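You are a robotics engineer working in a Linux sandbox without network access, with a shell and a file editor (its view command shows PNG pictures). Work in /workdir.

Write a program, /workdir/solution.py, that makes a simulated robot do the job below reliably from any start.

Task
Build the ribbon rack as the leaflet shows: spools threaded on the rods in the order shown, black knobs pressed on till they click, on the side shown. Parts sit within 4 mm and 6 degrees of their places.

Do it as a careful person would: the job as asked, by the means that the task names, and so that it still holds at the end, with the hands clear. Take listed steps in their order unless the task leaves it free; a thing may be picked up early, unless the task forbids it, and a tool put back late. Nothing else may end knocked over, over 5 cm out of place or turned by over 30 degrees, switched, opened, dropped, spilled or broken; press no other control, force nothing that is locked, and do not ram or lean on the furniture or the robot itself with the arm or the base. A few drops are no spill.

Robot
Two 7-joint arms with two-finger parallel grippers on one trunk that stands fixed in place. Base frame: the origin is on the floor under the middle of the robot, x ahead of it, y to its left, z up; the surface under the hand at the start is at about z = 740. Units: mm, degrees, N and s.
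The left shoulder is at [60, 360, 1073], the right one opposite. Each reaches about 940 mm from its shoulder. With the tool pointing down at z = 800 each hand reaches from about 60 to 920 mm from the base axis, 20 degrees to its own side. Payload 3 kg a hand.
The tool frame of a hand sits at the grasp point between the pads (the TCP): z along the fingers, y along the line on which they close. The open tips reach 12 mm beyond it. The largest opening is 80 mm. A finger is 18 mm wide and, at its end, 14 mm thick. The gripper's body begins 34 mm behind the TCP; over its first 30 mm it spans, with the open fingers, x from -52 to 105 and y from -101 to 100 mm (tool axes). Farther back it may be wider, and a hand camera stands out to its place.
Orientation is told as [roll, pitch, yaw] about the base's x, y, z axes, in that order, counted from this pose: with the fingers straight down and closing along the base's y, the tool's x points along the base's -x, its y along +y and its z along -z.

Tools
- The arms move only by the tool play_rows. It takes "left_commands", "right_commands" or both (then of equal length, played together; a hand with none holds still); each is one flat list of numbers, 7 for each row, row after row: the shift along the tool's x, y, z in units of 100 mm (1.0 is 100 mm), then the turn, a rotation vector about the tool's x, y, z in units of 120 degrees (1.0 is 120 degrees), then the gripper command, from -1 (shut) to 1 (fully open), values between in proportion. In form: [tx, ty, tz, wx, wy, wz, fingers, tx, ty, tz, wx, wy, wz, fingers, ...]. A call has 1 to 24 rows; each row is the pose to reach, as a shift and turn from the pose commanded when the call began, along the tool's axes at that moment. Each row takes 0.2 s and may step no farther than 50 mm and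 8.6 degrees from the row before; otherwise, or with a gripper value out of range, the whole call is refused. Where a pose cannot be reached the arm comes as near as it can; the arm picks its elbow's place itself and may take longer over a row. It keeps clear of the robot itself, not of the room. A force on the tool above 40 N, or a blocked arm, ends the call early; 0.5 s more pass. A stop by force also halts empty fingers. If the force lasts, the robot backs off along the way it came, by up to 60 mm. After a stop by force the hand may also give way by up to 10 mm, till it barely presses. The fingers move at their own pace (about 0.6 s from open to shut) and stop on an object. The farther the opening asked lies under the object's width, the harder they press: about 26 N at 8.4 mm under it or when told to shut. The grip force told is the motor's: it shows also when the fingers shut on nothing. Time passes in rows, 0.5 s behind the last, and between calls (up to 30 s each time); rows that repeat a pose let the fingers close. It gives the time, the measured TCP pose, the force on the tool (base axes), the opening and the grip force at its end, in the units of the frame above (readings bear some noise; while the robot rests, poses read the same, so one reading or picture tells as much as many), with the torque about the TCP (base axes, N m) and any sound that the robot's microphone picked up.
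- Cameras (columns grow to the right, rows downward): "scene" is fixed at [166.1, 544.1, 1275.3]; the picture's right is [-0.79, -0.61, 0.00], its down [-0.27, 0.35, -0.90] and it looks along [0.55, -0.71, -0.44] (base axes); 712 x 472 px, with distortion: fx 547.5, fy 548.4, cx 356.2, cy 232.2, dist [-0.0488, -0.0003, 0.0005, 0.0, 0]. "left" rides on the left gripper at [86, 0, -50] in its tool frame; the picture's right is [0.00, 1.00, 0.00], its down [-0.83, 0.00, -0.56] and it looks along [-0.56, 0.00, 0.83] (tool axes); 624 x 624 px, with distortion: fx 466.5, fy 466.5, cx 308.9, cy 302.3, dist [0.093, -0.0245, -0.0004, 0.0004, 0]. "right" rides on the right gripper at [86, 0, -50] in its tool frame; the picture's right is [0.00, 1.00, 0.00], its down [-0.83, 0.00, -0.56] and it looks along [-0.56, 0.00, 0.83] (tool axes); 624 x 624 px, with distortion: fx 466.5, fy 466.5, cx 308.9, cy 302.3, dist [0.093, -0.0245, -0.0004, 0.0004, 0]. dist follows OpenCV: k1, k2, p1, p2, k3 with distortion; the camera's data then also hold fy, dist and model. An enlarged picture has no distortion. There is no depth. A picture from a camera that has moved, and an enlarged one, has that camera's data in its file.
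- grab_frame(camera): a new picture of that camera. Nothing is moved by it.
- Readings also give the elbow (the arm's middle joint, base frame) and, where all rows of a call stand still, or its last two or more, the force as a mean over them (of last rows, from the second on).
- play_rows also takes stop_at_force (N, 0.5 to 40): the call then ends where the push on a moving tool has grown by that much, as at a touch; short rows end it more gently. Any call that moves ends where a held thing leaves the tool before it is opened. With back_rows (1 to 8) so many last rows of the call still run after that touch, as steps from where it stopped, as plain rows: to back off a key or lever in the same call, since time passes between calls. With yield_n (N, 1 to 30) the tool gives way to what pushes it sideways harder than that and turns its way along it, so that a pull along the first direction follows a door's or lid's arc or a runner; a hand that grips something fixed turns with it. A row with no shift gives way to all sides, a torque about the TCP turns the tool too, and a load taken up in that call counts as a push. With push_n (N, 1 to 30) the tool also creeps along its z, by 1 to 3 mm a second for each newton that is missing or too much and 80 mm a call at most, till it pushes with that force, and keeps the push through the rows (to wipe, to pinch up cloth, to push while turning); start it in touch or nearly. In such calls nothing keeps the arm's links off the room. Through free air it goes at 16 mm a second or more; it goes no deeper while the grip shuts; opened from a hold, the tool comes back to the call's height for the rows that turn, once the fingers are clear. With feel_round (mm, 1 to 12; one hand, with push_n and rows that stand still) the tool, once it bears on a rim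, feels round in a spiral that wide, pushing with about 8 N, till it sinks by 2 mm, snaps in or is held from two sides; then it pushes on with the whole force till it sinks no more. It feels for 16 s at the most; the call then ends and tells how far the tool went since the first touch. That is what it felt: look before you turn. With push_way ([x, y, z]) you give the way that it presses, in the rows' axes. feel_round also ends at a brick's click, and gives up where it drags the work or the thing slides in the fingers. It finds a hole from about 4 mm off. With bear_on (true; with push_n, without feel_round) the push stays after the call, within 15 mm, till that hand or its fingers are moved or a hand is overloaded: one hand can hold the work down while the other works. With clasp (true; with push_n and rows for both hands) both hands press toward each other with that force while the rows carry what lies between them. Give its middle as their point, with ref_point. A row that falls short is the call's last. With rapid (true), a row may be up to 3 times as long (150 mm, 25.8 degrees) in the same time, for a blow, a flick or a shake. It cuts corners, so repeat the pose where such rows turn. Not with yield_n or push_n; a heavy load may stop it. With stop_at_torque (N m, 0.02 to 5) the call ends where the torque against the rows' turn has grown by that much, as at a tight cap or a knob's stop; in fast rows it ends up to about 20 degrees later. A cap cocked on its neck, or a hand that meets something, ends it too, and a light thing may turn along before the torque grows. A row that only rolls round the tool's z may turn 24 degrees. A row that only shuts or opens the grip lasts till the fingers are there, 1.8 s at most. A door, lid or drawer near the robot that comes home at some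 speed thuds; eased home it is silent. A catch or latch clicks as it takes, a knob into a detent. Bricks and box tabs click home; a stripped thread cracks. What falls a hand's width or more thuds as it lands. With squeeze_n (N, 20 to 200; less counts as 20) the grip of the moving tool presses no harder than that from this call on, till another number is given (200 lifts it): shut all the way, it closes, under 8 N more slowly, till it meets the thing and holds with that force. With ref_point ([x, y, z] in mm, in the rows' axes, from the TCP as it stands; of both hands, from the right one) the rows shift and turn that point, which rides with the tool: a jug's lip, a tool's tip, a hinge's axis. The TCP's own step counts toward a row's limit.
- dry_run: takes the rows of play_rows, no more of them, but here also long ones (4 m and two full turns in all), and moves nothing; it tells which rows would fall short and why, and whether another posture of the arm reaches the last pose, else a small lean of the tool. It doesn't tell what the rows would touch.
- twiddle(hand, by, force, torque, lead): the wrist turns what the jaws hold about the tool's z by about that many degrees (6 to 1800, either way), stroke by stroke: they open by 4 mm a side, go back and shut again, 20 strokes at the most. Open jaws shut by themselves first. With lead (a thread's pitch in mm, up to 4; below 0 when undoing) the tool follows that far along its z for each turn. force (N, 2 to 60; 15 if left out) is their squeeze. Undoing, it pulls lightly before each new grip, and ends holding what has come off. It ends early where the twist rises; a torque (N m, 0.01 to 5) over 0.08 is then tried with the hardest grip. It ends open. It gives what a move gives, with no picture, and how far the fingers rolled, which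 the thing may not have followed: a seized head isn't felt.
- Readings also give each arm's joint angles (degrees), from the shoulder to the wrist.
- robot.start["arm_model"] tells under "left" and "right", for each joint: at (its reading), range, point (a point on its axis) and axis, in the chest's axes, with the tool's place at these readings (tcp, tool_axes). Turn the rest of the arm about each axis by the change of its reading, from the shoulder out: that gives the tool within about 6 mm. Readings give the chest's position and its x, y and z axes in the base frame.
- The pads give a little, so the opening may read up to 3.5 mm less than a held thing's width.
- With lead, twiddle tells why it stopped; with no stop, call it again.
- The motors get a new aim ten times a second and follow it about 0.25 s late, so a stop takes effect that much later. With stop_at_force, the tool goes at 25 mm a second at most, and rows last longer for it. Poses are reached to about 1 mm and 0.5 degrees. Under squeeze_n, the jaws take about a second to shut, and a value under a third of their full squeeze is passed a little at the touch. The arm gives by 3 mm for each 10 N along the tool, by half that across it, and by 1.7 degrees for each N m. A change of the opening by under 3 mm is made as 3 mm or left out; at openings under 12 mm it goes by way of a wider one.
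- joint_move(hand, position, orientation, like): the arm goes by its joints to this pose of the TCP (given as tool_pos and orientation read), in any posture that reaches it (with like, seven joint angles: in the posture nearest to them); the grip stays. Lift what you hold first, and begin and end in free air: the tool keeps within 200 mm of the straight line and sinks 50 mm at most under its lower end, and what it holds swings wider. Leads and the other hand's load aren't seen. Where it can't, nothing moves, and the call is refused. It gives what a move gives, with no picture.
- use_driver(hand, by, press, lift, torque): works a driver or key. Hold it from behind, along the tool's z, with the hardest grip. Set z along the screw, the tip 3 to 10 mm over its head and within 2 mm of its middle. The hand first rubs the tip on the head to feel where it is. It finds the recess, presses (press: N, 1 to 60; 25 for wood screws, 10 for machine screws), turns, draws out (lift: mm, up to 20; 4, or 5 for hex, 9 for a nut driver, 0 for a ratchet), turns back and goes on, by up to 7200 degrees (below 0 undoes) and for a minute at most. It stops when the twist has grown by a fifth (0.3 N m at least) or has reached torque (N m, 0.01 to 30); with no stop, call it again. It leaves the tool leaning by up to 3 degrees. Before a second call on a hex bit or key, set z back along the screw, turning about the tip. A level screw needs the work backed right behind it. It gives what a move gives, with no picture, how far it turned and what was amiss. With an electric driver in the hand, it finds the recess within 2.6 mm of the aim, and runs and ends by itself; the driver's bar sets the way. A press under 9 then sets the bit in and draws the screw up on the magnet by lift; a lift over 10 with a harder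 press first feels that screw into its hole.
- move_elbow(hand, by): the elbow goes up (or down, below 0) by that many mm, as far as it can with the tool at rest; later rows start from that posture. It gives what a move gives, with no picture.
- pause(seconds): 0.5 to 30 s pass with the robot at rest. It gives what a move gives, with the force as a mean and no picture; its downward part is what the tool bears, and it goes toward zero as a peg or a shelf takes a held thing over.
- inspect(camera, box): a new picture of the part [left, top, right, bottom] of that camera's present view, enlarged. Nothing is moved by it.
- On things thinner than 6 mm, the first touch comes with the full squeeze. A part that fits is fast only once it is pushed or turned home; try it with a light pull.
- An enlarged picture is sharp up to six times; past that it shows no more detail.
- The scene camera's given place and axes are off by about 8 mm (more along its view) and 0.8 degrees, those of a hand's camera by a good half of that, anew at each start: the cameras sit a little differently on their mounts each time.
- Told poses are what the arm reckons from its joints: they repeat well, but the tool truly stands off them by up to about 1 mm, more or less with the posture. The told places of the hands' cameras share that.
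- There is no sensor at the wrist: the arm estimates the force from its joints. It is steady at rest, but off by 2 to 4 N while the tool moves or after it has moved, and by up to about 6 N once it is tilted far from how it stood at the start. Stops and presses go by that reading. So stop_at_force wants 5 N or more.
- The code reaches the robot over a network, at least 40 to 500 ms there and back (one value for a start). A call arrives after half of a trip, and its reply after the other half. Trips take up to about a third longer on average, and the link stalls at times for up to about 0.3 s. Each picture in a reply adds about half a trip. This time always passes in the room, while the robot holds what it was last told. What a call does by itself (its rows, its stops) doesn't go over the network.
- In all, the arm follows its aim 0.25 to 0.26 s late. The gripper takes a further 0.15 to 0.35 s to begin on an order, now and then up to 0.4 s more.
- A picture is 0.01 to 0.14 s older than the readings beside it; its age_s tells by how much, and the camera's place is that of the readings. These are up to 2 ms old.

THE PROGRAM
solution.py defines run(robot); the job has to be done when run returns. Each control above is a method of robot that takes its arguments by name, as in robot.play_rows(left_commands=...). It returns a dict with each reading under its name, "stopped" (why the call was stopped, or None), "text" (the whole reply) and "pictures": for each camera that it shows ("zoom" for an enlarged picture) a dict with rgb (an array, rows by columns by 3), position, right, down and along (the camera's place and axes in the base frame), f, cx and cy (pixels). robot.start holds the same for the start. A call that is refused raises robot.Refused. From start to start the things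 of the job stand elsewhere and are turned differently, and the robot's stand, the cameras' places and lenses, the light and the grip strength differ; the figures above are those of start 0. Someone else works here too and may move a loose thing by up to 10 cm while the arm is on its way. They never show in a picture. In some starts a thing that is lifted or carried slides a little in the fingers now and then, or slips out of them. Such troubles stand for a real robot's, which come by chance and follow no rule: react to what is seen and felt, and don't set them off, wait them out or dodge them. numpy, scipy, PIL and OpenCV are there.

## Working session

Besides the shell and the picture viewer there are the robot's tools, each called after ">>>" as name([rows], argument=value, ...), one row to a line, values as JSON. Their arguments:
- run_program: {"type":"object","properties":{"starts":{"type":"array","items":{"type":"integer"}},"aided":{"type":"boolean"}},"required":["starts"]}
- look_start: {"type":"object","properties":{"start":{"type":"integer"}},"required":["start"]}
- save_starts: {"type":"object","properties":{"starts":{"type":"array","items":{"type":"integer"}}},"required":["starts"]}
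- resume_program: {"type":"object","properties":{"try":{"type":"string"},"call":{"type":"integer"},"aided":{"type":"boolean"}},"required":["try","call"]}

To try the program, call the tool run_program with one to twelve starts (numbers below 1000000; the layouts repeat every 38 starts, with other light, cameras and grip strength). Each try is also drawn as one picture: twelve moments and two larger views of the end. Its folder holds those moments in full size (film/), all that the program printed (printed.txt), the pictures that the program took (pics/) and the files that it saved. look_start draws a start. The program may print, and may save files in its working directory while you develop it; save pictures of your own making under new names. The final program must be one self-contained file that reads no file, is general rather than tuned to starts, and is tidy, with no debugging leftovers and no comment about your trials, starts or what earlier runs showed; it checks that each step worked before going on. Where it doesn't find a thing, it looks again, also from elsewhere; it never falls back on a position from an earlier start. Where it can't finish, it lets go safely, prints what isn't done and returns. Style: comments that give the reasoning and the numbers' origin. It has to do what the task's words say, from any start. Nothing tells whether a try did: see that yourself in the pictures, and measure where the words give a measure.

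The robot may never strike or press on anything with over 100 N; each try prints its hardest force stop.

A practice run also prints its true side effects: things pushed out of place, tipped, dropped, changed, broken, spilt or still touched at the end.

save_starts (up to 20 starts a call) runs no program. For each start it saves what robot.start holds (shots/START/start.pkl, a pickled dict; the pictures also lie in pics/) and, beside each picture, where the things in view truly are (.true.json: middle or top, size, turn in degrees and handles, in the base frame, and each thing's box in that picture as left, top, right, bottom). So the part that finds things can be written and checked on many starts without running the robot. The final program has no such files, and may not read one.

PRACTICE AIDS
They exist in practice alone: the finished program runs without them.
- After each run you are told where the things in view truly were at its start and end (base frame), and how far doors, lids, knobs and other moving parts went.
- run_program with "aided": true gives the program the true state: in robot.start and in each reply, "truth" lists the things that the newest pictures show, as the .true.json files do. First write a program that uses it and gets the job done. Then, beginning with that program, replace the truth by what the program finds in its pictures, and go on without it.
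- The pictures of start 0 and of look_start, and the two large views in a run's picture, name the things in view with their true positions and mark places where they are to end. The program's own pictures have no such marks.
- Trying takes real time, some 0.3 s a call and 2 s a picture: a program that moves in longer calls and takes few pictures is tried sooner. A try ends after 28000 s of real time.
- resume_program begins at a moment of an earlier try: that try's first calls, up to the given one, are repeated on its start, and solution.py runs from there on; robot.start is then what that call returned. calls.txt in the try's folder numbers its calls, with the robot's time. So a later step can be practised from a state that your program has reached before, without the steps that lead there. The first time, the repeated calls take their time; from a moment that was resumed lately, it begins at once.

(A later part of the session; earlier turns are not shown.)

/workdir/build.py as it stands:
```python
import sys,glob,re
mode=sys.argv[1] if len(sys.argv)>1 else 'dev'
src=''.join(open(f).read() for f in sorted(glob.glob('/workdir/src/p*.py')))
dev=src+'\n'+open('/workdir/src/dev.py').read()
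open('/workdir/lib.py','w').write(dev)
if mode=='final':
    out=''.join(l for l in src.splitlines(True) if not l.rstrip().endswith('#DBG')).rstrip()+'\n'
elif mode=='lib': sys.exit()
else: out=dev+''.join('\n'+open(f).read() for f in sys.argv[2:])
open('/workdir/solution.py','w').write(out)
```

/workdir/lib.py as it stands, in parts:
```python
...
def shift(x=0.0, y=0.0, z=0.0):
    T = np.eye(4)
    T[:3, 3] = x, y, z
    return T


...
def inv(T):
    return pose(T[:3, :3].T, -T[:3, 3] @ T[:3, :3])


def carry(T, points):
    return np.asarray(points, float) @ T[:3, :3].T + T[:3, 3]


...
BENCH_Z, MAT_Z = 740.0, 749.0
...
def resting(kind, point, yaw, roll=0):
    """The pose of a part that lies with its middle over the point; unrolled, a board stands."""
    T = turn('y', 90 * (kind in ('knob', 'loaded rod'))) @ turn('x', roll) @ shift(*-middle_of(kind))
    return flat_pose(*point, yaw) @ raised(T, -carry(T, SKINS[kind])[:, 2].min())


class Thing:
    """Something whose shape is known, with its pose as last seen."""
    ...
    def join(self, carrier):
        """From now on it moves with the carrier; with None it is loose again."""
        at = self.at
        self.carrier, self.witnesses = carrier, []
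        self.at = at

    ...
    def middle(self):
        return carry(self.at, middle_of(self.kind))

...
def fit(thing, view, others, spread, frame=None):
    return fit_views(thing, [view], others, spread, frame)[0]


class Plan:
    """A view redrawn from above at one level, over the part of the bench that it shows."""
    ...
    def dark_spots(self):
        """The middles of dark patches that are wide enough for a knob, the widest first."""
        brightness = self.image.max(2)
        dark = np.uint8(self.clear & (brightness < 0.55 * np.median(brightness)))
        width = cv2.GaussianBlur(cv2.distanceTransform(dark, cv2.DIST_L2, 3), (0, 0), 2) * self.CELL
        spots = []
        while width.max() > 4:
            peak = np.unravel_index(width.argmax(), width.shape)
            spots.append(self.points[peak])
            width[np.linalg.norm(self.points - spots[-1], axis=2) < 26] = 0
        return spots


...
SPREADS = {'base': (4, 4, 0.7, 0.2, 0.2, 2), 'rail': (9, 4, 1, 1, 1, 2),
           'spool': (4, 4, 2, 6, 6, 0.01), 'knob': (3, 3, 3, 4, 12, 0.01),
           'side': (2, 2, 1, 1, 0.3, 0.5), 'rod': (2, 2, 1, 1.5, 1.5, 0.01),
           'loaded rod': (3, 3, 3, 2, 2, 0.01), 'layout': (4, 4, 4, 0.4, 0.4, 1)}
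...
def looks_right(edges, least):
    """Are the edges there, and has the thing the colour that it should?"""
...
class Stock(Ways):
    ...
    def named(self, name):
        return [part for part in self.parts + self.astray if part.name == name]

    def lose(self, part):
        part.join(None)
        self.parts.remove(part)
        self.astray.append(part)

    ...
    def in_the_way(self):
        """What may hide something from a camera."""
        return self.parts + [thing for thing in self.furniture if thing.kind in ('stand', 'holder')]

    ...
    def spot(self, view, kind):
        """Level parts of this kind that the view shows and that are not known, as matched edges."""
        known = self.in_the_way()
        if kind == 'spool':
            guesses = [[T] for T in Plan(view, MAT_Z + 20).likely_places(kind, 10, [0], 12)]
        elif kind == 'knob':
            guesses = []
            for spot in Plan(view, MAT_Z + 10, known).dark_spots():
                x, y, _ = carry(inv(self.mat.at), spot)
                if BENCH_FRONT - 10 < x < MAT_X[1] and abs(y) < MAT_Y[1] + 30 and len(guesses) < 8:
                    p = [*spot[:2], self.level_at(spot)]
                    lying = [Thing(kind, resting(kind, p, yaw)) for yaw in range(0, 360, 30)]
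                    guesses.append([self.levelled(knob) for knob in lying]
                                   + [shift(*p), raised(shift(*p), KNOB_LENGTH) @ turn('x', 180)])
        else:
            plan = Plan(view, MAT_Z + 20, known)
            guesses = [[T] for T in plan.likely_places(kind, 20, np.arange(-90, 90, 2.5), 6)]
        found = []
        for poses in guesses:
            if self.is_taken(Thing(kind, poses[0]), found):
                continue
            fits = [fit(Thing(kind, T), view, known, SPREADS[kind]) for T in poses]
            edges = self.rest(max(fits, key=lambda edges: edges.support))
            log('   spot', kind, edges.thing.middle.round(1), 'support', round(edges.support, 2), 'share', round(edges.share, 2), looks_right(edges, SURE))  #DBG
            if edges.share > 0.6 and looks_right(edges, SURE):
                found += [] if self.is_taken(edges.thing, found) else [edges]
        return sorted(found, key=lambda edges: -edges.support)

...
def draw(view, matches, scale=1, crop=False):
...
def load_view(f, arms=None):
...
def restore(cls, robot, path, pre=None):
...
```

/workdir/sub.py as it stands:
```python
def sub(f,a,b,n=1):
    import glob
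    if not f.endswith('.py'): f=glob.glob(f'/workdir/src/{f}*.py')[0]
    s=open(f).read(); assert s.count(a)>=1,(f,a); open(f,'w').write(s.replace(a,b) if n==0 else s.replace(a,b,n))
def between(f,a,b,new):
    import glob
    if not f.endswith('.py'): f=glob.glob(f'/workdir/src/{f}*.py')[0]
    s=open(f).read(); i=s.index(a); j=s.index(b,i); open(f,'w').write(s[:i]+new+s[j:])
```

>>> run_program(starts=[1,2,3,4,5,6,7,8,9,10,11,12], aided=true)

```text
start 1: the simulator could not run this start; take another

start 2: the program ran to its end; ended at 1014 s after 477 calls; force stops 0; side effects: none; picture: runs/040_start2/film.png
truly, at the start (base frame, mm): ribbon rack base middle [765.0, -43.0, 758.0], turned -89.0 degrees; notched rack side middle [788.0, 95.0, 811.0], turned -89.0 degrees; cross rail middle [793.0, 147.0, 759.0], turned -1.0 degrees; ribbon rod middle [609.0, 65.0, 822.0], turned -89.0 degrees; small red ribbon spool middle [760.0, -301.0, 759.0], turned -89.0 degrees; small orange ribbon spool middle [715.0, 222.0, 759.0], turned 9.0 degrees; small yellow ribbon spool middle [633.0, -276.0, 759.0], turned 94.0 degrees; small green ribbon spool middle [610.0, 184.0, 759.0], turned 49.0 degrees; small teal ribbon spool middle [854.0, -300.0, 759.0], turned -89.0 degrees; notched rack side middle [792.0, -181.0, 811.0], turned -89.0 degrees; cross rail middle [797.0, -233.0, 759.0], turned 3.0 degrees; ribbon rod middle [611.0, -155.0, 822.0], turned -89.0 degrees; small blue ribbon spool middle [848.0, 216.0, 759.0], turned -89.0 degrees; small purple ribbon spool middle [650.0, -360.0, 759.0], turned 175.0 degrees; small pink ribbon spool middle [620.0, 286.0, 759.0], turned 92.0 degrees; small white ribbon spool middle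 [738.0, -389.0, 759.0], turned 124.0 degrees
truly, at the end (base frame, mm): ribbon rack base middle [743.0, -44.0, 758.0], turned -90.0 degrees; notched rack side middle [744.0, 18.0, 815.0], turned -90.0 degrees; cross rail middle [668.0, -45.0, 794.0], turned -90.0 degrees; ribbon rod middle [774.0, -34.0, 848.0], turned -180.0 degrees; small red ribbon spool middle [712.0, -3.0, 801.0], turned 180.0 degrees; small orange ribbon spool middle [712.0, -23.0, 801.0], turned 180.0 degrees; small yellow ribbon spool middle [712.0, -44.0, 801.0], turned 179.0 degrees; small green ribbon spool middle [712.0, -64.0, 801.0], turned 180.0 degrees; small teal ribbon spool middle [712.0, -85.0, 801.0], turned -1.0 degrees; notched rack side middle [744.0, -107.0, 815.0], turned -90.0 degrees; cross rail middle [820.0, -44.0, 874.0], turned 90.0 degrees; ribbon rod middle [712.0, -35.0, 803.0], turned 180.0 degrees; small blue ribbon spool middle [773.0, -3.0, 846.0], turned 1.0 degrees; small purple ribbon spool middle [774.0, -23.0, 846.0], turned 0.0 degrees; small pink ribbon spool middle [773.0, -43.0, 846.0], turned 180.0 degrees; small white ribbon spool middle [774.0, -65.0, 846.0], turned -180.0 degrees
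Trouble: the yellow is not where it was.

start 3: the program ran to its end; ended at 1161 s after 535 calls; force stops 0; side effects: none; picture: runs/040_start3/film.png
truly, at the start (base frame, mm): ribbon rack base middle [770.0, -90.0, 758.0], turned -90.0 degrees; notched rack side middle [795.0, 48.0, 811.0], turned -90.0 degrees; cross rail middle [800.0, 100.0, 759.0], turned -2.0 degrees; ribbon rod middle [615.0, 20.0, 822.0], turned -90.0 degrees; small red ribbon spool middle [762.0, -348.0, 759.0], turned -90.0 degrees; small orange ribbon spool middle [574.0, 186.0, 759.0], turned -93.0 degrees; small yellow ribbon spool middle [621.0, -351.0, 759.0], turned -36.0 degrees; small green ribbon spool middle [545.0, -2.0, 756.0], turned 173.0 degrees; small teal ribbon spool middle [639.0, -443.0, 759.0], turned -167.0 degrees; notched rack side middle [795.0, -228.0, 811.0], turned -90.0 degrees; cross rail middle [835.0, -290.0, 759.0], turned 177.0 degrees; ribbon rod middle [615.0, -200.0, 822.0], turned -90.0 degrees; small blue ribbon spool middle [856.0, 168.0, 759.0], turned -90.0 degrees; small purple ribbon spool middle [720.0, -430.0, 759.0], turned -90.0 degrees; small pink ribbon spool middle [764.0, 206.0, 759.0], turned -92.0 degrees; small white ribbon spool middle [849.0, -437.0, 759.0], turned 153.0 degrees
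truly, at the end (base frame, mm): ribbon rack base middle [748.0, -89.0, 758.0], turned -90.0 degrees; notched rack side middle [748.0, -27.0, 815.0], turned -89.0 degrees; cross rail middle [672.0, -90.0, 794.0], turned -90.0 degrees; ribbon rod middle [779.0, -79.0, 848.0], turned -180.0 degrees; small red ribbon spool middle [716.0, -48.0, 801.0], turned 0.0 degrees; small orange ribbon spool middle [716.0, -68.0, 801.0], turned 0.0 degrees; small yellow ribbon spool middle [716.0, -89.0, 801.0], turned 1.0 degrees; small green ribbon spool middle [717.0, -110.0, 801.0], turned -180.0 degrees; small teal ribbon spool middle [717.0, -131.0, 801.0], turned 1.0 degrees; notched rack side middle [749.0, -151.0, 815.0], turned -90.0 degrees; cross rail middle [824.0, -88.0, 874.0], turned -90.0 degrees; ribbon rod middle [717.0, -79.0, 803.0], turned -180.0 degrees; small blue ribbon spool middle [778.0, -48.0, 846.0], turned 1.0 degrees; small purple ribbon spool middle [778.0, -68.0, 846.0], turned -179.0 degrees; small pink ribbon spool middle [778.0, -89.0, 846.0], turned 0.0 degrees; small white ribbon spool middle [779.0, -111.0, 846.0], turned 0.0 degrees
Trouble: the rail has slipped out of the left hand.
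Trouble: the knob does not lie as it seemed to.
Trouble: the red has slipped out of the right hand.

start 4: the program ran to its end; ended at 2811 s after 943 calls; force stops 0; side effects: none; picture: runs/040_start4/film.png
truly, at the start (base frame, mm): ribbon rack base middle [770.0, -90.0, 758.0], turned -90.0 degrees; notched rack side middle [795.0, 48.0, 811.0], turned -90.0 degrees; cross rail middle [813.0, 87.0, 759.0], turned 10.0 degrees; ribbon rod middle [615.0, 20.0, 822.0], turned -90.0 degrees; small red ribbon spool middle [777.0, -351.0, 759.0], turned -15.0 degrees; small orange ribbon spool middle [551.0, 43.0, 757.0], turned -101.0 degrees; small yellow ribbon spool middle [624.0, -394.0, 759.0], turned 51.0 degrees; small green ribbon spool middle [770.0, 174.0, 759.0], turned 170.0 degrees; small teal ribbon spool middle [856.0, -348.0, 759.0], turned -90.0 degrees; notched rack side middle [795.0, -228.0, 811.0], turned -90.0 degrees; cross rail middle [800.0, -280.0, 759.0], turned 2.0 degrees; ribbon rod middle [615.0, -200.0, 822.0], turned -90.0 degrees; small blue ribbon spool middle [856.0, 168.0, 759.0], turned -90.0 degrees; small purple ribbon spool middle [666.0, -296.0, 759.0], turned 48.0 degrees; small pink ribbon spool middle [654.0, 240.0, 759.0], turned 163.0 degrees; small white ribbon spool middle [815.0, -430.0, 759.0], turned -90.0 degrees
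truly, at the end (base frame, mm): ribbon rack base middle [747.0, -90.0, 758.0], turned -90.0 degrees; notched rack side middle [747.0, -28.0, 815.0], turned -90.0 degrees; cross rail middle [671.0, -91.0, 794.0], turned 90.0 degrees; ribbon rod middle [615.0, 20.0, 822.0], turned -90.0 degrees; small red ribbon spool middle [777.0, -351.0, 759.0], turned -15.0 degrees; small orange ribbon spool middle [551.0, 43.0, 757.0], turned -101.0 degrees; small yellow ribbon spool middle [624.0, -394.0, 759.0], turned 51.0 degrees; small green ribbon spool middle [770.0, 174.0, 759.0], turned 170.0 degrees; small teal ribbon spool middle [856.0, -348.0, 759.0], turned -90.0 degrees; notched rack side middle [747.0, -153.0, 815.0], turned -90.0 degrees; cross rail middle [823.0, -90.0, 874.0], turned 90.0 degrees; ribbon rod middle [615.0, -200.0, 822.0], turned -90.0 degrees; small blue ribbon spool middle [615.0, 20.0, 790.0], turned 35.0 degrees; small purple ribbon spool middle [615.0, 21.0, 810.0], turned -44.0 degrees; small pink ribbon spool middle [615.0, 20.0, 830.0], turned 122.0 degrees; small white ribbon spool middle [616.0, 20.0, 850.0], turned -165.0 degrees
Trouble: the white is not on the rod.
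Trouble: the white is nowhere to be seen.
Trouble: the white is nowhere to be seen.
Trouble: the white is nowhere to be seen.
Trouble: the white is nowhere to be seen.
Trouble: the white is nowhere to be seen.
Trouble: the white is nowhere to be seen.
Trouble: the white is nowhere to be seen.
Not done: the white spool, the black spool, setting the upper knob on, pressing the upper knob home, the upper rod, the red spool, the orange spool, the yellow spool, the green spool, the teal spool, setting the lower knob on, pressing the lower knob home, the lower rod, checking the right side, checking the left side, checking the rear rail, checking the front rail, checking the upper rod.

start 5: the program ran to its end; ended at 1350 s after 536 calls; force stops 0; side effects: none; picture: runs/040_start5/film.png
truly, at the start (base frame, mm): ribbon rack base middle [774.0, -35.0, 758.0], turned -89.0 degrees; notched rack side middle [797.0, 104.0, 811.0], turned -89.0 degrees; cross rail middle [802.0, 156.0, 759.0], turned -1.0 degrees; ribbon rod middle [618.0, 73.0, 822.0], turned -89.0 degrees; small red ribbon spool middle [738.0, -296.0, 759.0], turned 67.0 degrees; small orange ribbon spool middle [763.0, 223.0, 759.0], turned -89.0 degrees; small yellow ribbon spool middle [634.0, -317.0, 759.0], turned 65.0 degrees; small green ribbon spool middle [572.0, 194.0, 759.0], turned -75.0 degrees; small teal ribbon spool middle [821.0, -288.0, 759.0], turned -96.0 degrees; notched rack side middle [801.0, -172.0, 811.0], turned -89.0 degrees; cross rail middle [807.0, -224.0, 759.0], turned 3.0 degrees; ribbon rod middle [621.0, -147.0, 822.0], turned -89.0 degrees; small blue ribbon spool middle [857.0, 224.0, 759.0], turned -89.0 degrees; small purple ribbon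 spool middle [728.0, -375.0, 759.0], turned -89.0 degrees; small pink ribbon spool middle [637.0, 300.0, 759.0], turned -11.0 degrees; small white ribbon spool middle [823.0, -374.0, 759.0], turned -89.0 degrees
truly, at the end (base frame, mm): ribbon rack base middle [752.0, -34.0, 758.0], turned -89.0 degrees; notched rack side middle [752.0, 28.0, 815.0], turned -89.0 degrees; cross rail middle [677.0, -36.0, 794.0], turned -89.0 degrees; ribbon rod middle [783.0, -24.0, 848.0], turned -179.0 degrees; small red ribbon spool middle [621.0, -147.0, 790.0], turned -83.0 degrees; small orange ribbon spool middle [621.0, -147.0, 810.0], turned -159.0 degrees; small yellow ribbon spool middle [621.0, -147.0, 830.0], turned -83.0 degrees; small green ribbon spool middle [621.0, -147.0, 850.0], turned -150.0 degrees; small teal ribbon spool middle [621.0, -147.0, 870.0], turned -121.0 degrees; notched rack side middle [754.0, -97.0, 815.0], turned -89.0 degrees; cross rail middle [829.0, -33.0, 874.0], turned 91.0 degrees; ribbon rod middle [621.0, -147.0, 822.0], turned -89.0 degrees; small blue ribbon spool middle [783.0, 7.0, 846.0], turned 1.0 degrees; small purple ribbon spool middle [784.0, -13.0, 846.0], turned -179.0 degrees; small pink ribbon spool middle [784.0, -33.0, 846.0], turned 1.0 degrees; small white ribbon spool middle [784.0, -56.0, 846.0], turned -179.0 degrees
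Trouble: the rail is not where it was.
Trouble: the rail has slipped out of the right hand.
Trouble: the loaded rod is not seen to have gone home.
Trouble: no grip takes the knob to its place.
Trouble: no grip takes the knob to its place.
Trouble: no grip takes the knob to its place.
Trouble: no grip takes the knob to its place.
Trouble: no grip takes the knob to its place.
Trouble: no grip takes the knob to its place.
Trouble: no grip takes the knob to its place.
Trouble: no grip takes the knob to its place.
Not done: setting the lower knob on, pressing the lower knob home, the lower rod, checking the right side, checking the left side, checking the rear rail, checking the front rail, checking the upper rod.

start 6: the program ran to its end; ended at 1018 s after 456 calls; force stops 0; side effects: none; picture: runs/040_start6/film.png
truly, at the start (base frame, mm): ribbon rack base middle [720.0, 10.0, 758.0], turned -90.0 degrees; notched rack side middle [745.0, 148.0, 811.0], turned -90.0 degrees; cross rail middle [639.0, 183.0, 759.0], turned 1.0 degrees; ribbon rod middle [565.0, 120.0, 822.0], turned -90.0 degrees; small red ribbon spool middle [742.0, -249.0, 759.0], turned -22.0 degrees; small orange ribbon spool middle [491.0, 217.0, 755.0], turned -170.0 degrees; small yellow ribbon spool middle [598.0, -170.0, 759.0], turned 14.0 degrees; small green ribbon spool middle [615.0, 255.0, 759.0], turned -90.0 degrees; small teal ribbon spool middle [589.0, -314.0, 759.0], turned -1.0 degrees; notched rack side middle [745.0, -128.0, 811.0], turned -90.0 degrees; cross rail middle [750.0, -180.0, 759.0], turned 2.0 degrees; ribbon rod middle [565.0, -100.0, 822.0], turned -90.0 degrees; small blue ribbon spool middle [806.0, 268.0, 759.0], turned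 -90.0 degrees; small purple ribbon spool middle [670.0, -330.0, 759.0], turned -90.0 degrees; small pink ribbon spool middle [558.0, 350.0, 759.0], turned 38.0 degrees; small white ribbon spool middle [765.0, -330.0, 759.0], turned -90.0 degrees
truly, at the end (base frame, mm): ribbon rack base middle [696.0, 10.0, 758.0], turned -90.0 degrees; notched rack side middle [696.0, 72.0, 815.0], turned -90.0 degrees; cross rail middle [620.0, 10.0, 794.0], turned -90.0 degrees; ribbon rod middle [727.0, 20.0, 848.0], turned 0.0 degrees; small red ribbon spool middle [664.0, 51.0, 801.0], turned 0.0 degrees; small orange ribbon spool middle [664.0, 31.0, 801.0], turned 179.0 degrees; small yellow ribbon spool middle [664.0, 11.0, 801.0], turned -1.0 degrees; small green ribbon spool middle [664.0, -10.0, 801.0], turned 180.0 degrees; small teal ribbon spool middle [664.0, -31.0, 801.0], turned -179.0 degrees; notched rack side middle [696.0, -52.0, 815.0], turned -90.0 degrees; cross rail middle [772.0, 11.0, 874.0], turned 90.0 degrees; ribbon rod middle [664.0, 20.0, 803.0], turned 179.0 degrees; small blue ribbon spool middle [726.0, 51.0, 846.0], turned 0.0 degrees; small purple ribbon spool middle [726.0, 30.0, 846.0], turned -180.0 degrees; small pink ribbon spool middle [727.0, 9.0, 846.0], turned 0.0 degrees; small white ribbon spool middle [727.0, -11.0, 846.0], turned -180.0 degrees

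start 7: the program ran to its end; ended at 989 s after 536 calls; force stops 0; side effects: none; picture: runs/040_start7/film.png
truly, at the start (base frame, mm): ribbon rack base middle [725.0, 13.0, 758.0], turned -90.0 degrees; notched rack side middle [750.0, 151.0, 811.0], turned -90.0 degrees; cross rail middle [755.0, 203.0, 759.0], turned -2.0 degrees; ribbon rod middle [570.0, 123.0, 822.0], turned -90.0 degrees; small red ribbon spool middle [704.0, -241.0, 759.0], turned -139.0 degrees; small orange ribbon spool middle [717.0, 271.0, 759.0], turned -90.0 degrees; small yellow ribbon spool middle [589.0, -248.0, 759.0], turned 28.0 degrees; small green ribbon spool middle [505.0, 145.0, 757.0], turned -82.0 degrees; small teal ribbon spool middle [810.0, -245.0, 759.0], turned -90.0 degrees; notched rack side middle [749.0, -125.0, 811.0], turned -90.0 degrees; cross rail middle [754.0, -177.0, 759.0], turned 2.0 degrees; ribbon rod middle [569.0, -97.0, 822.0], turned -90.0 degrees; small blue ribbon spool middle [811.0, 271.0, 759.0], turned -90.0 degrees; small purple ribbon spool middle [674.0, -327.0, 759.0], turned -90.0 degrees; small pink ribbon spool middle [583.0, 328.0, 759.0], turned 30.0 degrees; small white ribbon spool middle [769.0, -327.0, 759.0], turned -90.0 degrees
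truly, at the end (base frame, mm): ribbon rack base middle [701.0, 13.0, 758.0], turned -90.0 degrees; notched rack side middle [701.0, 75.0, 815.0], turned -90.0 degrees; cross rail middle [777.0, 13.0, 874.0], turned -90.0 degrees; ribbon rod middle [732.0, 23.0, 848.0], turned 0.0 degrees; small red ribbon spool middle [668.0, 55.0, 801.0], turned -180.0 degrees; small orange ribbon spool middle [668.0, 35.0, 801.0], turned -180.0 degrees; small yellow ribbon spool middle [668.0, 14.0, 801.0], turned -180.0 degrees; small green ribbon spool middle [668.0, -6.0, 801.0], turned -180.0 degrees; small teal ribbon spool middle [668.0, -27.0, 801.0], turned -180.0 degrees; notched rack side middle [701.0, -49.0, 815.0], turned -90.0 degrees; cross rail middle [625.0, 13.0, 794.0], turned 90.0 degrees; ribbon rod middle [668.0, 23.0, 803.0], turned 0.0 degrees; small blue ribbon spool middle [732.0, 55.0, 846.0], turned 0.0 degrees; small purple ribbon spool middle [732.0, 35.0, 846.0], turned -180.0 degrees; small pink ribbon spool middle [731.0, 15.0, 846.0], turned 0.0 degrees; small white ribbon spool middle [732.0, -7.0, 846.0], turned -180.0 degrees
Trouble: the pink has slipped out of the left hand.
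Trouble: the pink has slipped out of the left hand.
Trouble: the black has slipped out of the left hand.
Trouble: the orange has slipped out of the left hand.

start 8: the program ran to its end; ended at 996 s after 513 calls; force stops 0; side effects: none; picture: runs/040_start8/film.png
truly, at the start (base frame, mm): ribbon rack base middle [766.0, 56.0, 758.0], turned -89.0 degrees; notched rack side middle [789.0, 194.0, 811.0], turned -89.0 degrees; cross rail middle [793.0, 246.0, 759.0], turned -1.0 degrees; ribbon rod middle [609.0, 163.0, 822.0], turned -89.0 degrees; small red ribbon spool middle [762.0, -203.0, 759.0], turned -89.0 degrees; small orange ribbon spool middle [753.0, 313.0, 759.0], turned -89.0 degrees; small yellow ribbon spool middle [665.0, -191.0, 759.0], turned -89.0 degrees; small green ribbon spool middle [629.0, 271.0, 759.0], turned 54.0 degrees; small teal ribbon spool middle [856.0, -201.0, 759.0], turned -89.0 degrees; notched rack side middle [793.0, -82.0, 811.0], turned -89.0 degrees; cross rail middle [799.0, -134.0, 759.0], turned 3.0 degrees; ribbon rod middle [613.0, -57.0, 822.0], turned -89.0 degrees; small blue ribbon spool middle [847.0, 315.0, 759.0], turned -89.0 degrees; small purple ribbon spool middle [682.0, -275.0, 759.0], turned -21.0 degrees; small pink ribbon spool middle [649.0, 391.0, 759.0], turned -18.0 degrees; small white ribbon spool middle [797.0, -289.0, 759.0], turned -167.0 degrees
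truly, at the end (base frame, mm): ribbon rack base middle [742.0, 56.0, 758.0], turned -89.0 degrees; notched rack side middle [741.0, 118.0, 815.0], turned -89.0 degrees; cross rail middle [818.0, 57.0, 874.0], turned -89.0 degrees; ribbon rod middle [771.0, 67.0, 848.0], turned 1.0 degrees; small red ribbon spool middle [710.0, 97.0, 801.0], turned -179.0 degrees; small orange ribbon spool middle [710.0, 76.0, 801.0], turned -179.0 degrees; small yellow ribbon spool middle [710.0, 54.0, 801.0], turned 1.0 degrees; small green ribbon spool middle [711.0, 34.0, 801.0], turned 1.0 degrees; small teal ribbon spool middle [711.0, 13.0, 801.0], turned -179.0 degrees; notched rack side middle [744.0, -7.0, 815.0], turned -89.0 degrees; cross rail middle [666.0, 54.0, 794.0], turned 91.0 degrees; ribbon rod middle [710.0, 65.0, 803.0], turned 2.0 degrees; small blue ribbon spool middle [770.0, 99.0, 846.0], turned -178.0 degrees; small purple ribbon spool middle [771.0, 78.0, 846.0], turned 1.0 degrees; small pink ribbon spool middle [771.0, 57.0, 846.0], turned 2.0 degrees; small white ribbon spool middle [772.0, 37.0, 846.0], turned -179.0 degrees
Trouble: the yellow has slipped out of the right hand.

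start 9: the program ran to its end; ended at 1070 s after 498 calls; force stops 0; side effects: none; picture: runs/040_start9/film.png
truly, at the start (base frame, mm): ribbon rack base middle [744.0, 61.0, 758.0], turned 93.0 degrees; notched rack side middle [790.0, 206.0, 811.0], turned -89.0 degrees; cross rail middle [695.0, 244.0, 759.0], turned 179.0 degrees; ribbon rod middle [610.0, 174.0, 822.0], turned -89.0 degrees; small red ribbon spool middle [781.0, -197.0, 759.0], turned 2.0 degrees; small orange ribbon spool middle [668.0, 299.0, 759.0], turned -1.0 degrees; small yellow ribbon spool middle [643.0, -218.0, 759.0], turned 18.0 degrees; small green ribbon spool middle [584.0, 326.0, 759.0], turned 16.0 degrees; small teal ribbon spool middle [860.0, -189.0, 759.0], turned -89.0 degrees; notched rack side middle [796.0, -70.0, 811.0], turned -89.0 degrees; cross rail middle [737.0, -110.0, 759.0], turned 171.0 degrees; ribbon rod middle [615.0, -46.0, 822.0], turned -89.0 degrees; small blue ribbon spool middle [859.0, 304.0, 759.0], turned 144.0 degrees; small purple ribbon spool middle [726.0, -274.0, 759.0], turned -89.0 degrees; small pink ribbon spool middle [621.0, 449.0, 758.0], turned 158.0 degrees; small white ribbon spool middle [821.0, -271.0, 759.0], turned -89.0 degrees
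truly, at the end (base frame, mm): ribbon rack base middle [742.0, 67.0, 758.0], turned 92.0 degrees; notched rack side middle [740.0, 129.0, 815.0], turned -88.0 degrees; cross rail middle [818.0, 70.0, 874.0], turned -88.0 degrees; ribbon rod middle [771.0, 77.0, 848.0], turned 178.0 degrees; small red ribbon spool middle [708.0, 108.0, 801.0], turned 1.0 degrees; small orange ribbon spool middle [709.0, 88.0, 801.0], turned -179.0 degrees; small yellow ribbon spool middle [710.0, 68.0, 801.0], turned 1.0 degrees; small green ribbon spool middle [710.0, 47.0, 801.0], turned -178.0 degrees; small teal ribbon spool middle [711.0, 26.0, 801.0], turned -179.0 degrees; notched rack side middle [744.0, 5.0, 815.0], turned -88.0 degrees; cross rail middle [667.0, 65.0, 794.0], turned 92.0 degrees; ribbon rod middle [709.0, 77.0, 803.0], turned -178.0 degrees; small blue ribbon spool middle [770.0, 109.0, 846.0], turned 2.0 degrees; small purple ribbon spool middle [771.0, 89.0, 846.0], turned -178.0 degrees; small pink ribbon spool middle [772.0, 67.0, 846.0], turned -178.0 degrees; small white ribbon spool middle [772.0, 46.0, 846.0], turned -178.0 degrees
Trouble: the orange is not where it was.

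start 10: the program ran to its end; ended at 1090 s after 533 calls; force stops 0; side effects: none; picture: runs/040_start10/film.png
truly, at the start (base frame, mm): ribbon rack base middle [770.0, 10.0, 758.0], turned -90.0 degrees; notched rack side middle [795.0, 148.0, 811.0], turned -90.0 degrees; cross rail middle [800.0, 200.0, 759.0], turned -2.0 degrees; ribbon rod middle [615.0, 120.0, 822.0], turned -90.0 degrees; small red ribbon spool middle [762.0, -248.0, 759.0], turned -90.0 degrees; small orange ribbon spool middle [536.0, 150.0, 755.0], turned 106.0 degrees; small yellow ribbon spool middle [683.0, -241.0, 759.0], turned 75.0 degrees; small green ribbon spool middle [598.0, 294.0, 759.0], turned 64.0 degrees; small teal ribbon spool middle [856.0, -248.0, 759.0], turned -90.0 degrees; notched rack side middle [795.0, -128.0, 811.0], turned -90.0 degrees; cross rail middle [800.0, -180.0, 759.0], turned 2.0 degrees; ribbon rod middle [615.0, -100.0, 822.0], turned -90.0 degrees; small blue ribbon spool middle [836.0, 271.0, 759.0], turned -173.0 degrees; small purple ribbon spool middle [684.0, -341.0, 759.0], turned 5.0 degrees; small pink ribbon spool middle [741.0, 314.0, 759.0], turned -77.0 degrees; small white ribbon spool middle [784.0, -347.0, 759.0], turned 79.0 degrees
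truly, at the end (base frame, mm): ribbon rack base middle [746.0, 10.0, 758.0], turned -90.0 degrees; notched rack side middle [746.0, 72.0, 815.0], turned -90.0 degrees; cross rail middle [822.0, 10.0, 874.0], turned -90.0 degrees; ribbon rod middle [776.0, 20.0, 848.0], turned 1.0 degrees; small red ribbon spool middle [715.0, 52.0, 801.0], turned 180.0 degrees; small orange ribbon spool middle [714.0, 32.0, 801.0], turned 180.0 degrees; small yellow ribbon spool middle [714.0, 11.0, 801.0], turned 0.0 degrees; small green ribbon spool middle [715.0, -9.0, 801.0], turned 179.0 degrees; small teal ribbon spool middle [715.0, -31.0, 801.0], turned -179.0 degrees; notched rack side middle [746.0, -52.0, 815.0], turned -90.0 degrees; cross rail middle [670.0, 9.0, 794.0], turned 90.0 degrees; ribbon rod middle [715.0, 20.0, 803.0], turned -180.0 degrees; small blue ribbon spool middle [775.0, 51.0, 846.0], turned -180.0 degrees; small purple ribbon spool middle [776.0, 30.0, 846.0], turned -180.0 degrees; small pink ribbon spool middle [776.0, 10.0, 846.0], turned 1.0 degrees; small white ribbon spool middle [776.0, -11.0, 846.0], turned 1.0 degrees
Trouble: the rail is not where it was.
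Trouble: the rail is not where it was.

start 11: the program ran to its end; ended at 905 s after 488 calls; force stops 0; side effects: none; picture: runs/040_start11/film.png
truly, at the start (base frame, mm): ribbon rack base middle [723.0, 2.0, 758.0], turned -90.0 degrees; notched rack side middle [749.0, 140.0, 811.0], turned -90.0 degrees; cross rail middle [754.0, 192.0, 759.0], turned -2.0 degrees; ribbon rod middle [569.0, 113.0, 822.0], turned -90.0 degrees; small red ribbon spool middle [714.0, -256.0, 759.0], turned -90.0 degrees; small orange ribbon spool middle [523.0, 215.0, 759.0], turned -85.0 degrees; small yellow ribbon spool middle [576.0, -235.0, 759.0], turned 98.0 degrees; small green ribbon spool middle [646.0, 274.0, 759.0], turned -50.0 degrees; small teal ribbon spool middle [808.0, -256.0, 759.0], turned -90.0 degrees; notched rack side middle [748.0, -136.0, 811.0], turned -90.0 degrees; cross rail middle [753.0, -188.0, 759.0], turned 2.0 degrees; ribbon rod middle [568.0, -107.0, 822.0], turned -90.0 degrees; small blue ribbon spool middle [734.0, 257.0, 759.0], turned -104.0 degrees; small purple ribbon spool middle [672.0, -338.0, 759.0], turned -90.0 degrees; small pink ribbon spool middle [585.0, 359.0, 759.0], turned 10.0 degrees; small white ribbon spool middle [767.0, -338.0, 759.0], turned -90.0 degrees
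truly, at the end (base frame, mm): ribbon rack base middle [701.0, 2.0, 758.0], turned -90.0 degrees; notched rack side middle [702.0, 64.0, 815.0], turned -90.0 degrees; cross rail middle [626.0, 2.0, 794.0], turned -90.0 degrees; ribbon rod middle [732.0, 11.0, 848.0], turned 180.0 degrees; small red ribbon spool middle [670.0, 43.0, 801.0], turned -1.0 degrees; small orange ribbon spool middle [670.0, 23.0, 801.0], turned 179.0 degrees; small yellow ribbon spool middle [670.0, 2.0, 801.0], turned -1.0 degrees; small green ribbon spool middle [669.0, -18.0, 801.0], turned -1.0 degrees; small teal ribbon spool middle [669.0, -39.0, 801.0], turned 180.0 degrees; notched rack side middle [701.0, -61.0, 815.0], turned -90.0 degrees; cross rail middle [778.0, 1.0, 874.0], turned 90.0 degrees; ribbon rod middle [670.0, 12.0, 803.0], turned 179.0 degrees; small blue ribbon spool middle [732.0, 43.0, 846.0], turned 178.0 degrees; small purple ribbon spool middle [732.0, 22.0, 846.0], turned -1.0 degrees; small pink ribbon spool middle [731.0, 0.0, 846.0], turned -1.0 degrees; small white ribbon spool middle [732.0, -21.0, 846.0], turned -180.0 degrees
Trouble: the knob is not where it was.

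start 12: the program ran to its end; ended at 1168 s after 485 calls; force stops 0; side effects: none; picture: runs/040_start12/film.png
truly, at the start (base frame, mm): ribbon rack base middle [767.0, 13.0, 758.0], turned 8.0 degrees; notched rack side middle [745.0, 148.0, 811.0], turned -90.0 degrees; cross rail middle [750.0, 200.0, 759.0], turned -2.0 degrees; ribbon rod middle [565.0, 120.0, 822.0], turned -90.0 degrees; small red ribbon spool middle [712.0, -248.0, 759.0], turned -90.0 degrees; small orange ribbon spool middle [712.0, 268.0, 759.0], turned -90.0 degrees; small yellow ribbon spool middle [615.0, -218.0, 759.0], turned 165.0 degrees; small green ribbon spool middle [548.0, 252.0, 759.0], turned 171.0 degrees; small teal ribbon spool middle [806.0, -248.0, 759.0], turned -90.0 degrees; notched rack side middle [745.0, -128.0, 811.0], turned -90.0 degrees; cross rail middle [750.0, -180.0, 759.0], turned 2.0 degrees; ribbon rod middle [565.0, -100.0, 822.0], turned -90.0 degrees; small blue ribbon spool middle [806.0, 268.0, 759.0], turned -90.0 degrees; small purple ribbon spool middle [670.0, -330.0, 759.0], turned -90.0 degrees; small pink ribbon spool middle [688.0, 357.0, 759.0], turned -5.0 degrees; small white ribbon spool middle [765.0, -330.0, 759.0], turned -90.0 degrees
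truly, at the end (base frame, mm): ribbon rack base middle [682.0, 12.0, 758.0], turned 1.0 degrees; notched rack side middle [745.0, 13.0, 815.0], turned -179.0 degrees; cross rail middle [684.0, -64.0, 874.0], turned 1.0 degrees; ribbon rod middle [692.0, -19.0, 848.0], turned -89.0 degrees; small red ribbon spool middle [566.0, -101.0, 790.0], turned -178.0 degrees; small orange ribbon spool middle [566.0, -99.0, 810.0], turned -138.0 degrees; small yellow ribbon spool middle [565.0, -100.0, 830.0], turned 102.0 degrees; small green ribbon spool middle [565.0, -99.0, 850.0], turned -99.0 degrees; small teal ribbon spool middle [565.0, -100.0, 870.0], turned 92.0 degrees; notched rack side middle [620.0, 11.0, 815.0], turned -179.0 degrees; cross rail middle [681.0, 87.0, 794.0], turned 1.0 degrees; ribbon rod middle [565.0, -100.0, 822.0], turned -90.0 degrees; small blue ribbon spool middle [724.0, -19.0, 846.0], turned -89.0 degrees; small purple ribbon spool middle [704.0, -19.0, 846.0], turned 91.0 degrees; small pink ribbon spool middle [682.0, -19.0, 846.0], turned 91.0 degrees; small white ribbon spool middle [661.0, -19.0, 846.0], turned 91.0 degrees
Trouble: the rail is not where it was.
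Trouble: the rail is not where it was.
Trouble: no grip takes the knob to its place.
Trouble: no grip takes the knob to its place.
Trouble: no grip takes the knob to its place.
Trouble: no grip takes the knob to its place.
Trouble: no grip takes the knob to its place.
Trouble: no grip takes the knob to its place.
Trouble: no grip takes the knob to its place.
Trouble: no grip takes the knob to its place.
Not done: setting the lower knob on, pressing the lower knob home, the lower rod, checking the right side, checking the left side, checking the rear rail, checking the front rail, checking the upper rod.
```

```bash
cd /workdir
grep -n "white" runs/040_start4/log.txt | grep -v "hunt\|spot" | sed -n '1,400p' | tail -n +8 | awk 'NR<=22' | cut -c1-170; for s in 5 12; do echo == $s; grep -n "knob" runs/040_start$s/log.txt | grep -v "spot\|hold\|ONTO" | cut -c1-150 | awk '!/confirm knob.*True/' | head -14; done
```

```text
691:   hold white support 0.98 share 0.9 moved [-0.71 -0.92  0.81 -0.1   0.01  0.  ]
697:   hold white support 0.97 share 0.9 moved [ 0.17 -0.03 -0.1   0.02  0.05  0.  ]
701:ONTO white [0. 0. 0.] -0.4
706:   confirm white support 0.93 share 0.87 False moved [ 0.1  0.1  0.5  0.4  0.9 -0. ] at [615.3  19.5 850.6]
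710:   confirm white support 0.93 share 0.88 False moved [-0.3 -0.4  1.2  0.1  0.8 -0. ] at [614.9  18.9 851.2]
714:   confirm white support 0.87 share 0.88 False moved [ 0.4 -1.   0.7 -0.   0.9 -0. ] at [615.6  18.4 850.8]
715:TROUBLE the white is not on the rod
1418:TROUBLE the white is nowhere to be seen
2162:TROUBLE the white is nowhere to be seen
2934:TROUBLE the white is nowhere to be seen
3655:TROUBLE the white is nowhere to be seen
4385:TROUBLE the white is nowhere to be seen
5115:TROUBLE the white is nowhere to be seen
5844:TROUBLE the white is nowhere to be seen
== 5
189:   found knob [-225.6 -194.3   12. ] x [ 0.  0. -1.] z [-0.63  0.78 -0.  ]
365:later knob 2.0
991:   hunt knob [618.  74. 899.] z [ 0.  0. -1.] 0.0 [(0.0, np.float64(0.0), False), (0.0, np.float64(0.0), False), (0.0, np.float64(0.0), False)] Fa
995:   hunt knob [ 578. -236.  768.] z [-0.6   0.8  -0.06] 0.52 [(np.float32(0.36), np.float64(1.0), False), (np.float32(0.85), np.float64(0.99), np.T
999:   hunt knob [ 578. -236.  768.] z [-0.6   0.8  -0.06] 0.52 [(np.float32(0.36), np.float64(1.0), False), (np.float32(0.85), np.float64(0.99), np.T
1003:   hunt knob [ 726. -304.  785.] z [ 0.49 -0.4  -0.78] 0.48 [(np.float32(0.66), np.float64(0.93), np.False_), (np.float32(0.32), np.float64(0.96)
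1007:   hunt knob [ 726. -304.  785.] z [ 0.49 -0.4  -0.78] 0.48 [(np.float32(0.66), np.float64(0.93), np.False_), (np.float32(0.32), np.float64(0.96)
1032:   hunt knob [618.  74. 899.] z [ 0.  0. -1.] 0.0 [(0.0, np.float64(0.0), False), (0.0, np.float64(0.0), False), (0.0, np.float64(0.0), False)] F
1036:   hunt knob [634. -47. 760.] z [0.99 0.12 0.  ] 0.82 [(np.float32(0.81), np.float64(1.0), np.True_), (np.float32(0.81), np.float64(0.8), np.True
1037:   found knob [-166.4  -10.6   11.4] x [ 0. -0. -1.] z [0.99 0.12 0.  ]
1042:pick knob right cost 1.6 [  0.   4.   6.  54. -54.  78.] 40 tool z [-0.22  0.26 -0.94] t 624.2
1329:aside knob 10 inf
1330:TROUBLE no grip takes the knob to its place
1343:   hunt knob [ 621. -148.  895.] z [-0.01  0.06 -1.  ] 0.47 [(np.float32(0.37), np.float64(1.0), False), (np.float32(0.6), np.float64(1.0), np.Fa
== 12
184:   found knob [-125.2  -83.3   12. ] x [-0.  0. -1.] z [-0.81 -0.59 -0.  ]
199:   found knob [-223.9 -230.9   12. ] x [ 0.  0. -1.] z [-0.83  0.56 -0.  ]
302:aside knob 10 inf
304:later knob 1.7
811:pick knob left cost 1.5 [  0.   2.   8.  69. -69.  69.] 40 tool z [ 0. -0. -1.] t 530.8
1050:aside knob 10 inf
1051:TROUBLE no grip takes the knob to its place
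1068:   found knob [-166.2  -36.8   12. ] x [-0.  0. -1.] z [-0.77 -0.64  0.  ]
1070:aside knob 10 inf
1071:TROUBLE no grip takes the knob to its place
1088:   hunt knob [ 565. -100.  896.] z [-0.01  0.06 -1.  ] 0.51 [(np.float32(0.6), np.float64(0.58), np.False_), (np.float32(0.52), np.float64(1.0), 
1092:   hunt knob [580. -27. 760.] z [-0.77 -0.64  0.01] 0.67 [(np.float32(0.71), np.float64(1.0), np.True_), (0.0, np.float64(0.0), False), (np.float
1093:   found knob [-166.1  -37.    11.3] x [-0.01 -0.01 -1.  ] z [-0.77 -0.64  0.01]
1098:aside knob 10 inf
```

```bash
cd /workdir && sed -n '702,714p' runs/040_start4/log.txt | grep "ratio\|view" | cut -c1-100; grep -h -B1 "confirm white" runs/040_*/log.txt | grep ratio | awk '{gsub(/[][]/,""); print $2,$3,$4}' | sort -n -k3 | awk 'NR%14==1' | tr '\n' ';'; cat > /tmp/d5.py <<'EOF'
import sys; sys.path.insert(0,'/workdir')
import lib; from lib import *
from PIL import Image
def im(f,box=None,size=416):
    v=load_view(f); x=Image.fromarray(np.uint8(np.clip(v.raw['rgb'],0,255)))
    return (x.crop(box) if box else x).resize((size,size))
fs=sys.argv[2:]
n=len(fs); out=Image.new('RGB',(416*min(n,3),416*((n+2)//3)))
for i,f in enumerate(fs): out.paste(im('runs/'+f+'.pkl'),(416*(i%3),416*(i//3)))
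out.save(sys.argv[1])
EOF
cp /tmp/d5.py show.py; v=$(sed -n '702,706p' runs/040_start4/log.txt | grep -o "v[0-9][0-9][0-9]" | head -1); python show.py v/a.png 040_start4/$v 040_start5/v002 040_start12/v002
```

```text
  view v069 call 263 seen-aim [-0.2  -0.33 -0.5 ] [-0.11  0.09 -0.2 ]
    ratio [1.   1.05 1.23]
  view v070 call 265 seen-aim [ 0.13 -0.29  0.  ] [ 0.05 -0.19  0.26]
    ratio [1.   1.04 1.22]
  view v071 call 267 seen-aim [ 0.41 -0.62 -0.02] [-0.13  0.05  0.07]
    ratio [1.   1.05 1.23]
1.03 1.04 1.05;1.1 1.24 1.56;1.16 1.32 1.7;1.16 1.33 1.77;1.16 1.35 1.79;1.17 1.38 1.85;1.22 1.46 1.97;
```

View /workdir/v/a.png

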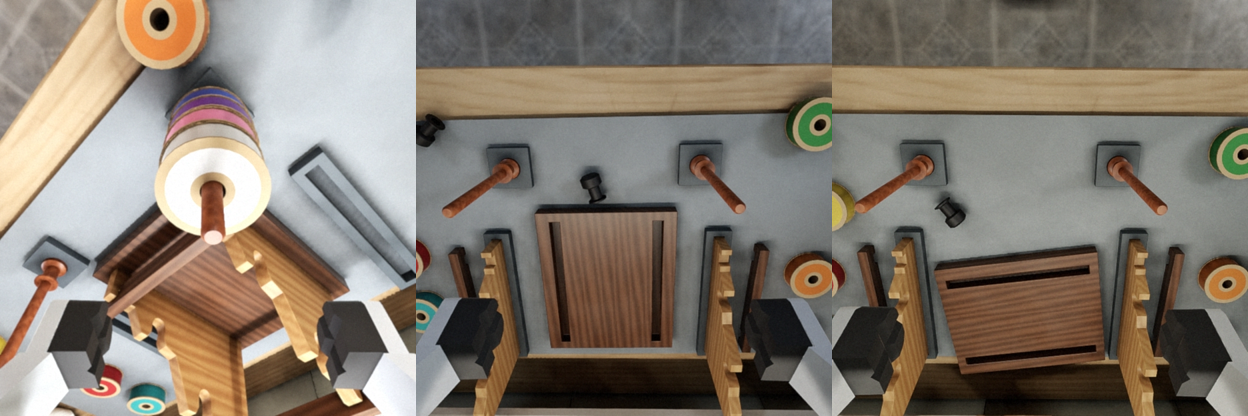

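```bash
cd /workdir && grep -n "spot knob" runs/040_start5/log.txt | head -8 | cut -c1-100; cat > /tmp/d6.py <<'EOF'
import sys,time; sys.path.insert(0,'/workdir')
import lib; from lib import *
from PIL import Image
w=restore(Builder,None,'runs/040_start5/state_0.pkl')
ims=[]
for n in (2,7):
    v=load_view(f'runs/040_start5/v{n:03d}.pkl'); v.arm.mount=[a for a in w.arms if a.side==v.arm.side][0].mount
    p=Plan(v,MAT_Z+10,w.in_the_way()); print([carry(inv(w.mat.at),s)[:2].round().tolist() for s in p.dark_spots()])
    t=Thing('knob',resting('knob',carry(w.mat.at,(-142,-10,0)),0))
    best=max((fit(Thing('knob',resting('knob',carry(w.mat.at,(-142,-12,0)),y)),v,w.in_the_way(),SPREADS['knob']) for y in range(0,360,30)),key=lambda e:e.support)
    print(best.support,best.share,looks_right(best,0.5),carry(inv(w.mat.at),best.thing.middle)); ims.append(draw(v,[best],5,True).resize((400,400)))
out=Image.new('RGB',(800,400)); [out.paste(x,(400*i,0)) for i,x in enumerate(ims)]; out.save('v/a.png')
EOF
python /tmp/d6.py
```

```text
181:   spot knob [ 577.6 -231.7  761. ] support 0.96 share 0.69 True
182:   spot knob [794.4 146.5 765. ] support 0.33 share 0.51 False
183:   spot knob [ 774.1 -222.3  761. ] support 0.41 share 0.74 False
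184:   spot knob [ 804.4 -277.9  768.1] support 0.82 share 0.29 True
185:   spot knob [ 742.6 -225.2  761. ] support 0.49 share 1.0 False
186:   spot knob [630.6 -50.6 765. ] support 0.57 share 1.0 False
187:   spot knob [819.2 138.6 765. ] support 0.3 share 0.25 False
188:   spot knob [722.1 159.4 767.1] support 0.54 share 1.0 False
[[137.0, -101.0], [137.0, -74.0], [138.0, -47.0], [138.0, -20.0], [139.0, 7.0], [139.0, 34.0], [140.0, 107.0], [139.0, 61.0], [130.0, -127.0], [126.0, 83.0], [121.0, 125.0], [115.0, -88.0], [115.0, -61.0], [115.0, -34.0], [116.0, -7.0], [116.0, 20.0], [117.0, 47.0], [142.0, 200.0], [108.0, -113.0], [-168.0, -12.0], [-9.0, 174.0]]
0.52336764 0.9846153846153847 True [-142.95   -5.79   10.06]
[[138.0, -49.0], [137.0, -106.0], [137.0, -79.0], [138.0, -22.0], [140.0, 88.0], [139.0, 7.0], [140.0, 115.0], [139.0, 61.0], [139.0, 34.0], [118.0, -125.0], [115.0, -62.0], [115.0, -92.0], [115.0, -35.0], [118.0, 101.0], [116.0, -8.0], [117.0, 74.0], [118.0, 128.0], [116.0, 20.0], [117.0, 47.0], [141.0, 142.0], [-171.0, -14.0], [-138.0, -11.0]]
0.44789493 1.0 False [-143.82   -8.01   11.82]
```

View /workdir/v/a.png

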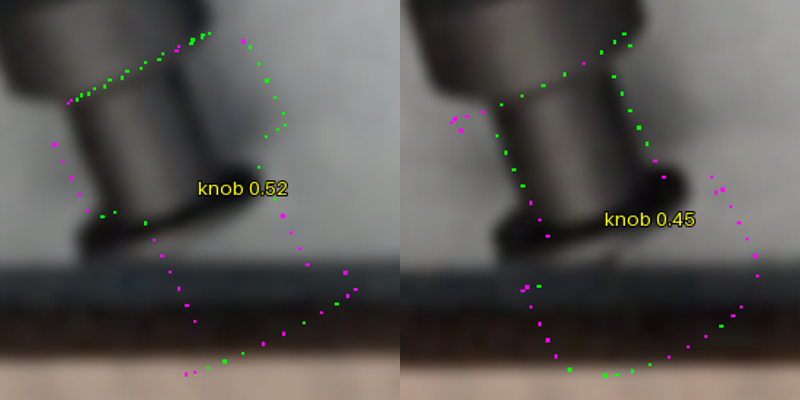

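```bash
cd /workdir && cat > /tmp/e7.py <<'EOF'
from sub import *
sub('p6',"""                    lying = [Thing(kind, resting(kind, p, yaw)) for yaw in range(0, 360, 30)]
""","""                    # A spot marks a lying knob's head rather than its middle.
                    lying = [Thing(kind, resting(kind, p, yaw) @ shift(z=ANCHOR))
                             for yaw in range(0, 360, 30)]
""")
sub('p4',"brightness < 0.55 * np","brightness < DARK * np")
EOF
python /tmp/e7.py; python build.py lib; cat > k1.py <<'EOF'
import sys,time,glob; sys.path.insert(0,'/workdir')
import lib; from lib import *
lib.log=lambda *a:None
lib.ANCHOR,lib.DARK=float(sys.argv[1]),float(sys.argv[2])
tot=0; out=[]
for d in sorted(glob.glob('runs/040_start*/state_0.pkl')):
    w=restore(Builder,None,d); d=d[:-11]
    for p in w.named('knob'):
        if p in w.parts: w.lose(p)
    seen=[]
    for n in range(2,12):
        v=load_view(f'{d}v{n:03d}.pkl'); v.arm.mount=[a for a in w.arms if a.side==v.arm.side][0].mount
        for e in w.spot(v,'knob'):
            p=carry(inv(w.mat.at),e.thing.middle)
            for s in seen:
                if np.linalg.norm(s[0]-p)<8: s[1]+=1; break
            else: seen.append([p,1])
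            tot+=1
    out.append(d[14:-1]+':'+' '.join(f'({p[0]:.0f},{p[1]:.0f})x{c}' for p,c in seen))
print(sys.argv[1:],tot,' | '.join(out))
EOF
(python k1.py 0 0.55; python k1.py 6 0.68) & python k1.py 6 0.55; python k1.py 3 0.68; wait
```

```text
['6', '0.55'] 53 1:(-227,38)x2 | 10:(-162,30)x2 (-202,-207)x4 | 11:(-190,-52)x1 (-203,-308)x4 | 12:(-125,-83)x3 (-224,-231)x4 | 2:(-195,14)x2 (-255,45)x2 | 3:(-243,-144)x2 (-238,-98)x1 | 4:(-262,-146)x2 (-210,8)x1 | 5:(-157,-14)x1 (-226,-194)x4 | 6:(-228,-46)x2 (-167,-71)x1 | 7:(-235,-41)x2 (-277,53)x2 | 8:(-245,-160)x3 (-246,-34)x2 | 9:(-216,-170)x4 (-201,-8)x2
['0', '0.55'] 52 1:(-164,27)x1 | 10:(-162,30)x2 (-202,-207)x4 | 11:(-190,-52)x2 (-203,-308)x4 | 12:(-125,-83)x3 (-224,-231)x4 | 2:(-195,14)x2 (-255,45)x2 | 3:(-243,-144)x3 (-238,-98)x1 | 4:(-262,-146)x2 (-210,9)x2 | 5:(-226,-194)x5 | 6:(-228,-46)x1 (-167,-71)x1 | 7:(-235,-41)x2 (-277,53)x2 | 8:(-245,-160)x3 | 9:(-216,-170)x4 (-201,-8)x2
Still running in the background as job /tmp/bash_jobs.1000/9a1b44adb247 (pid 3502).
```

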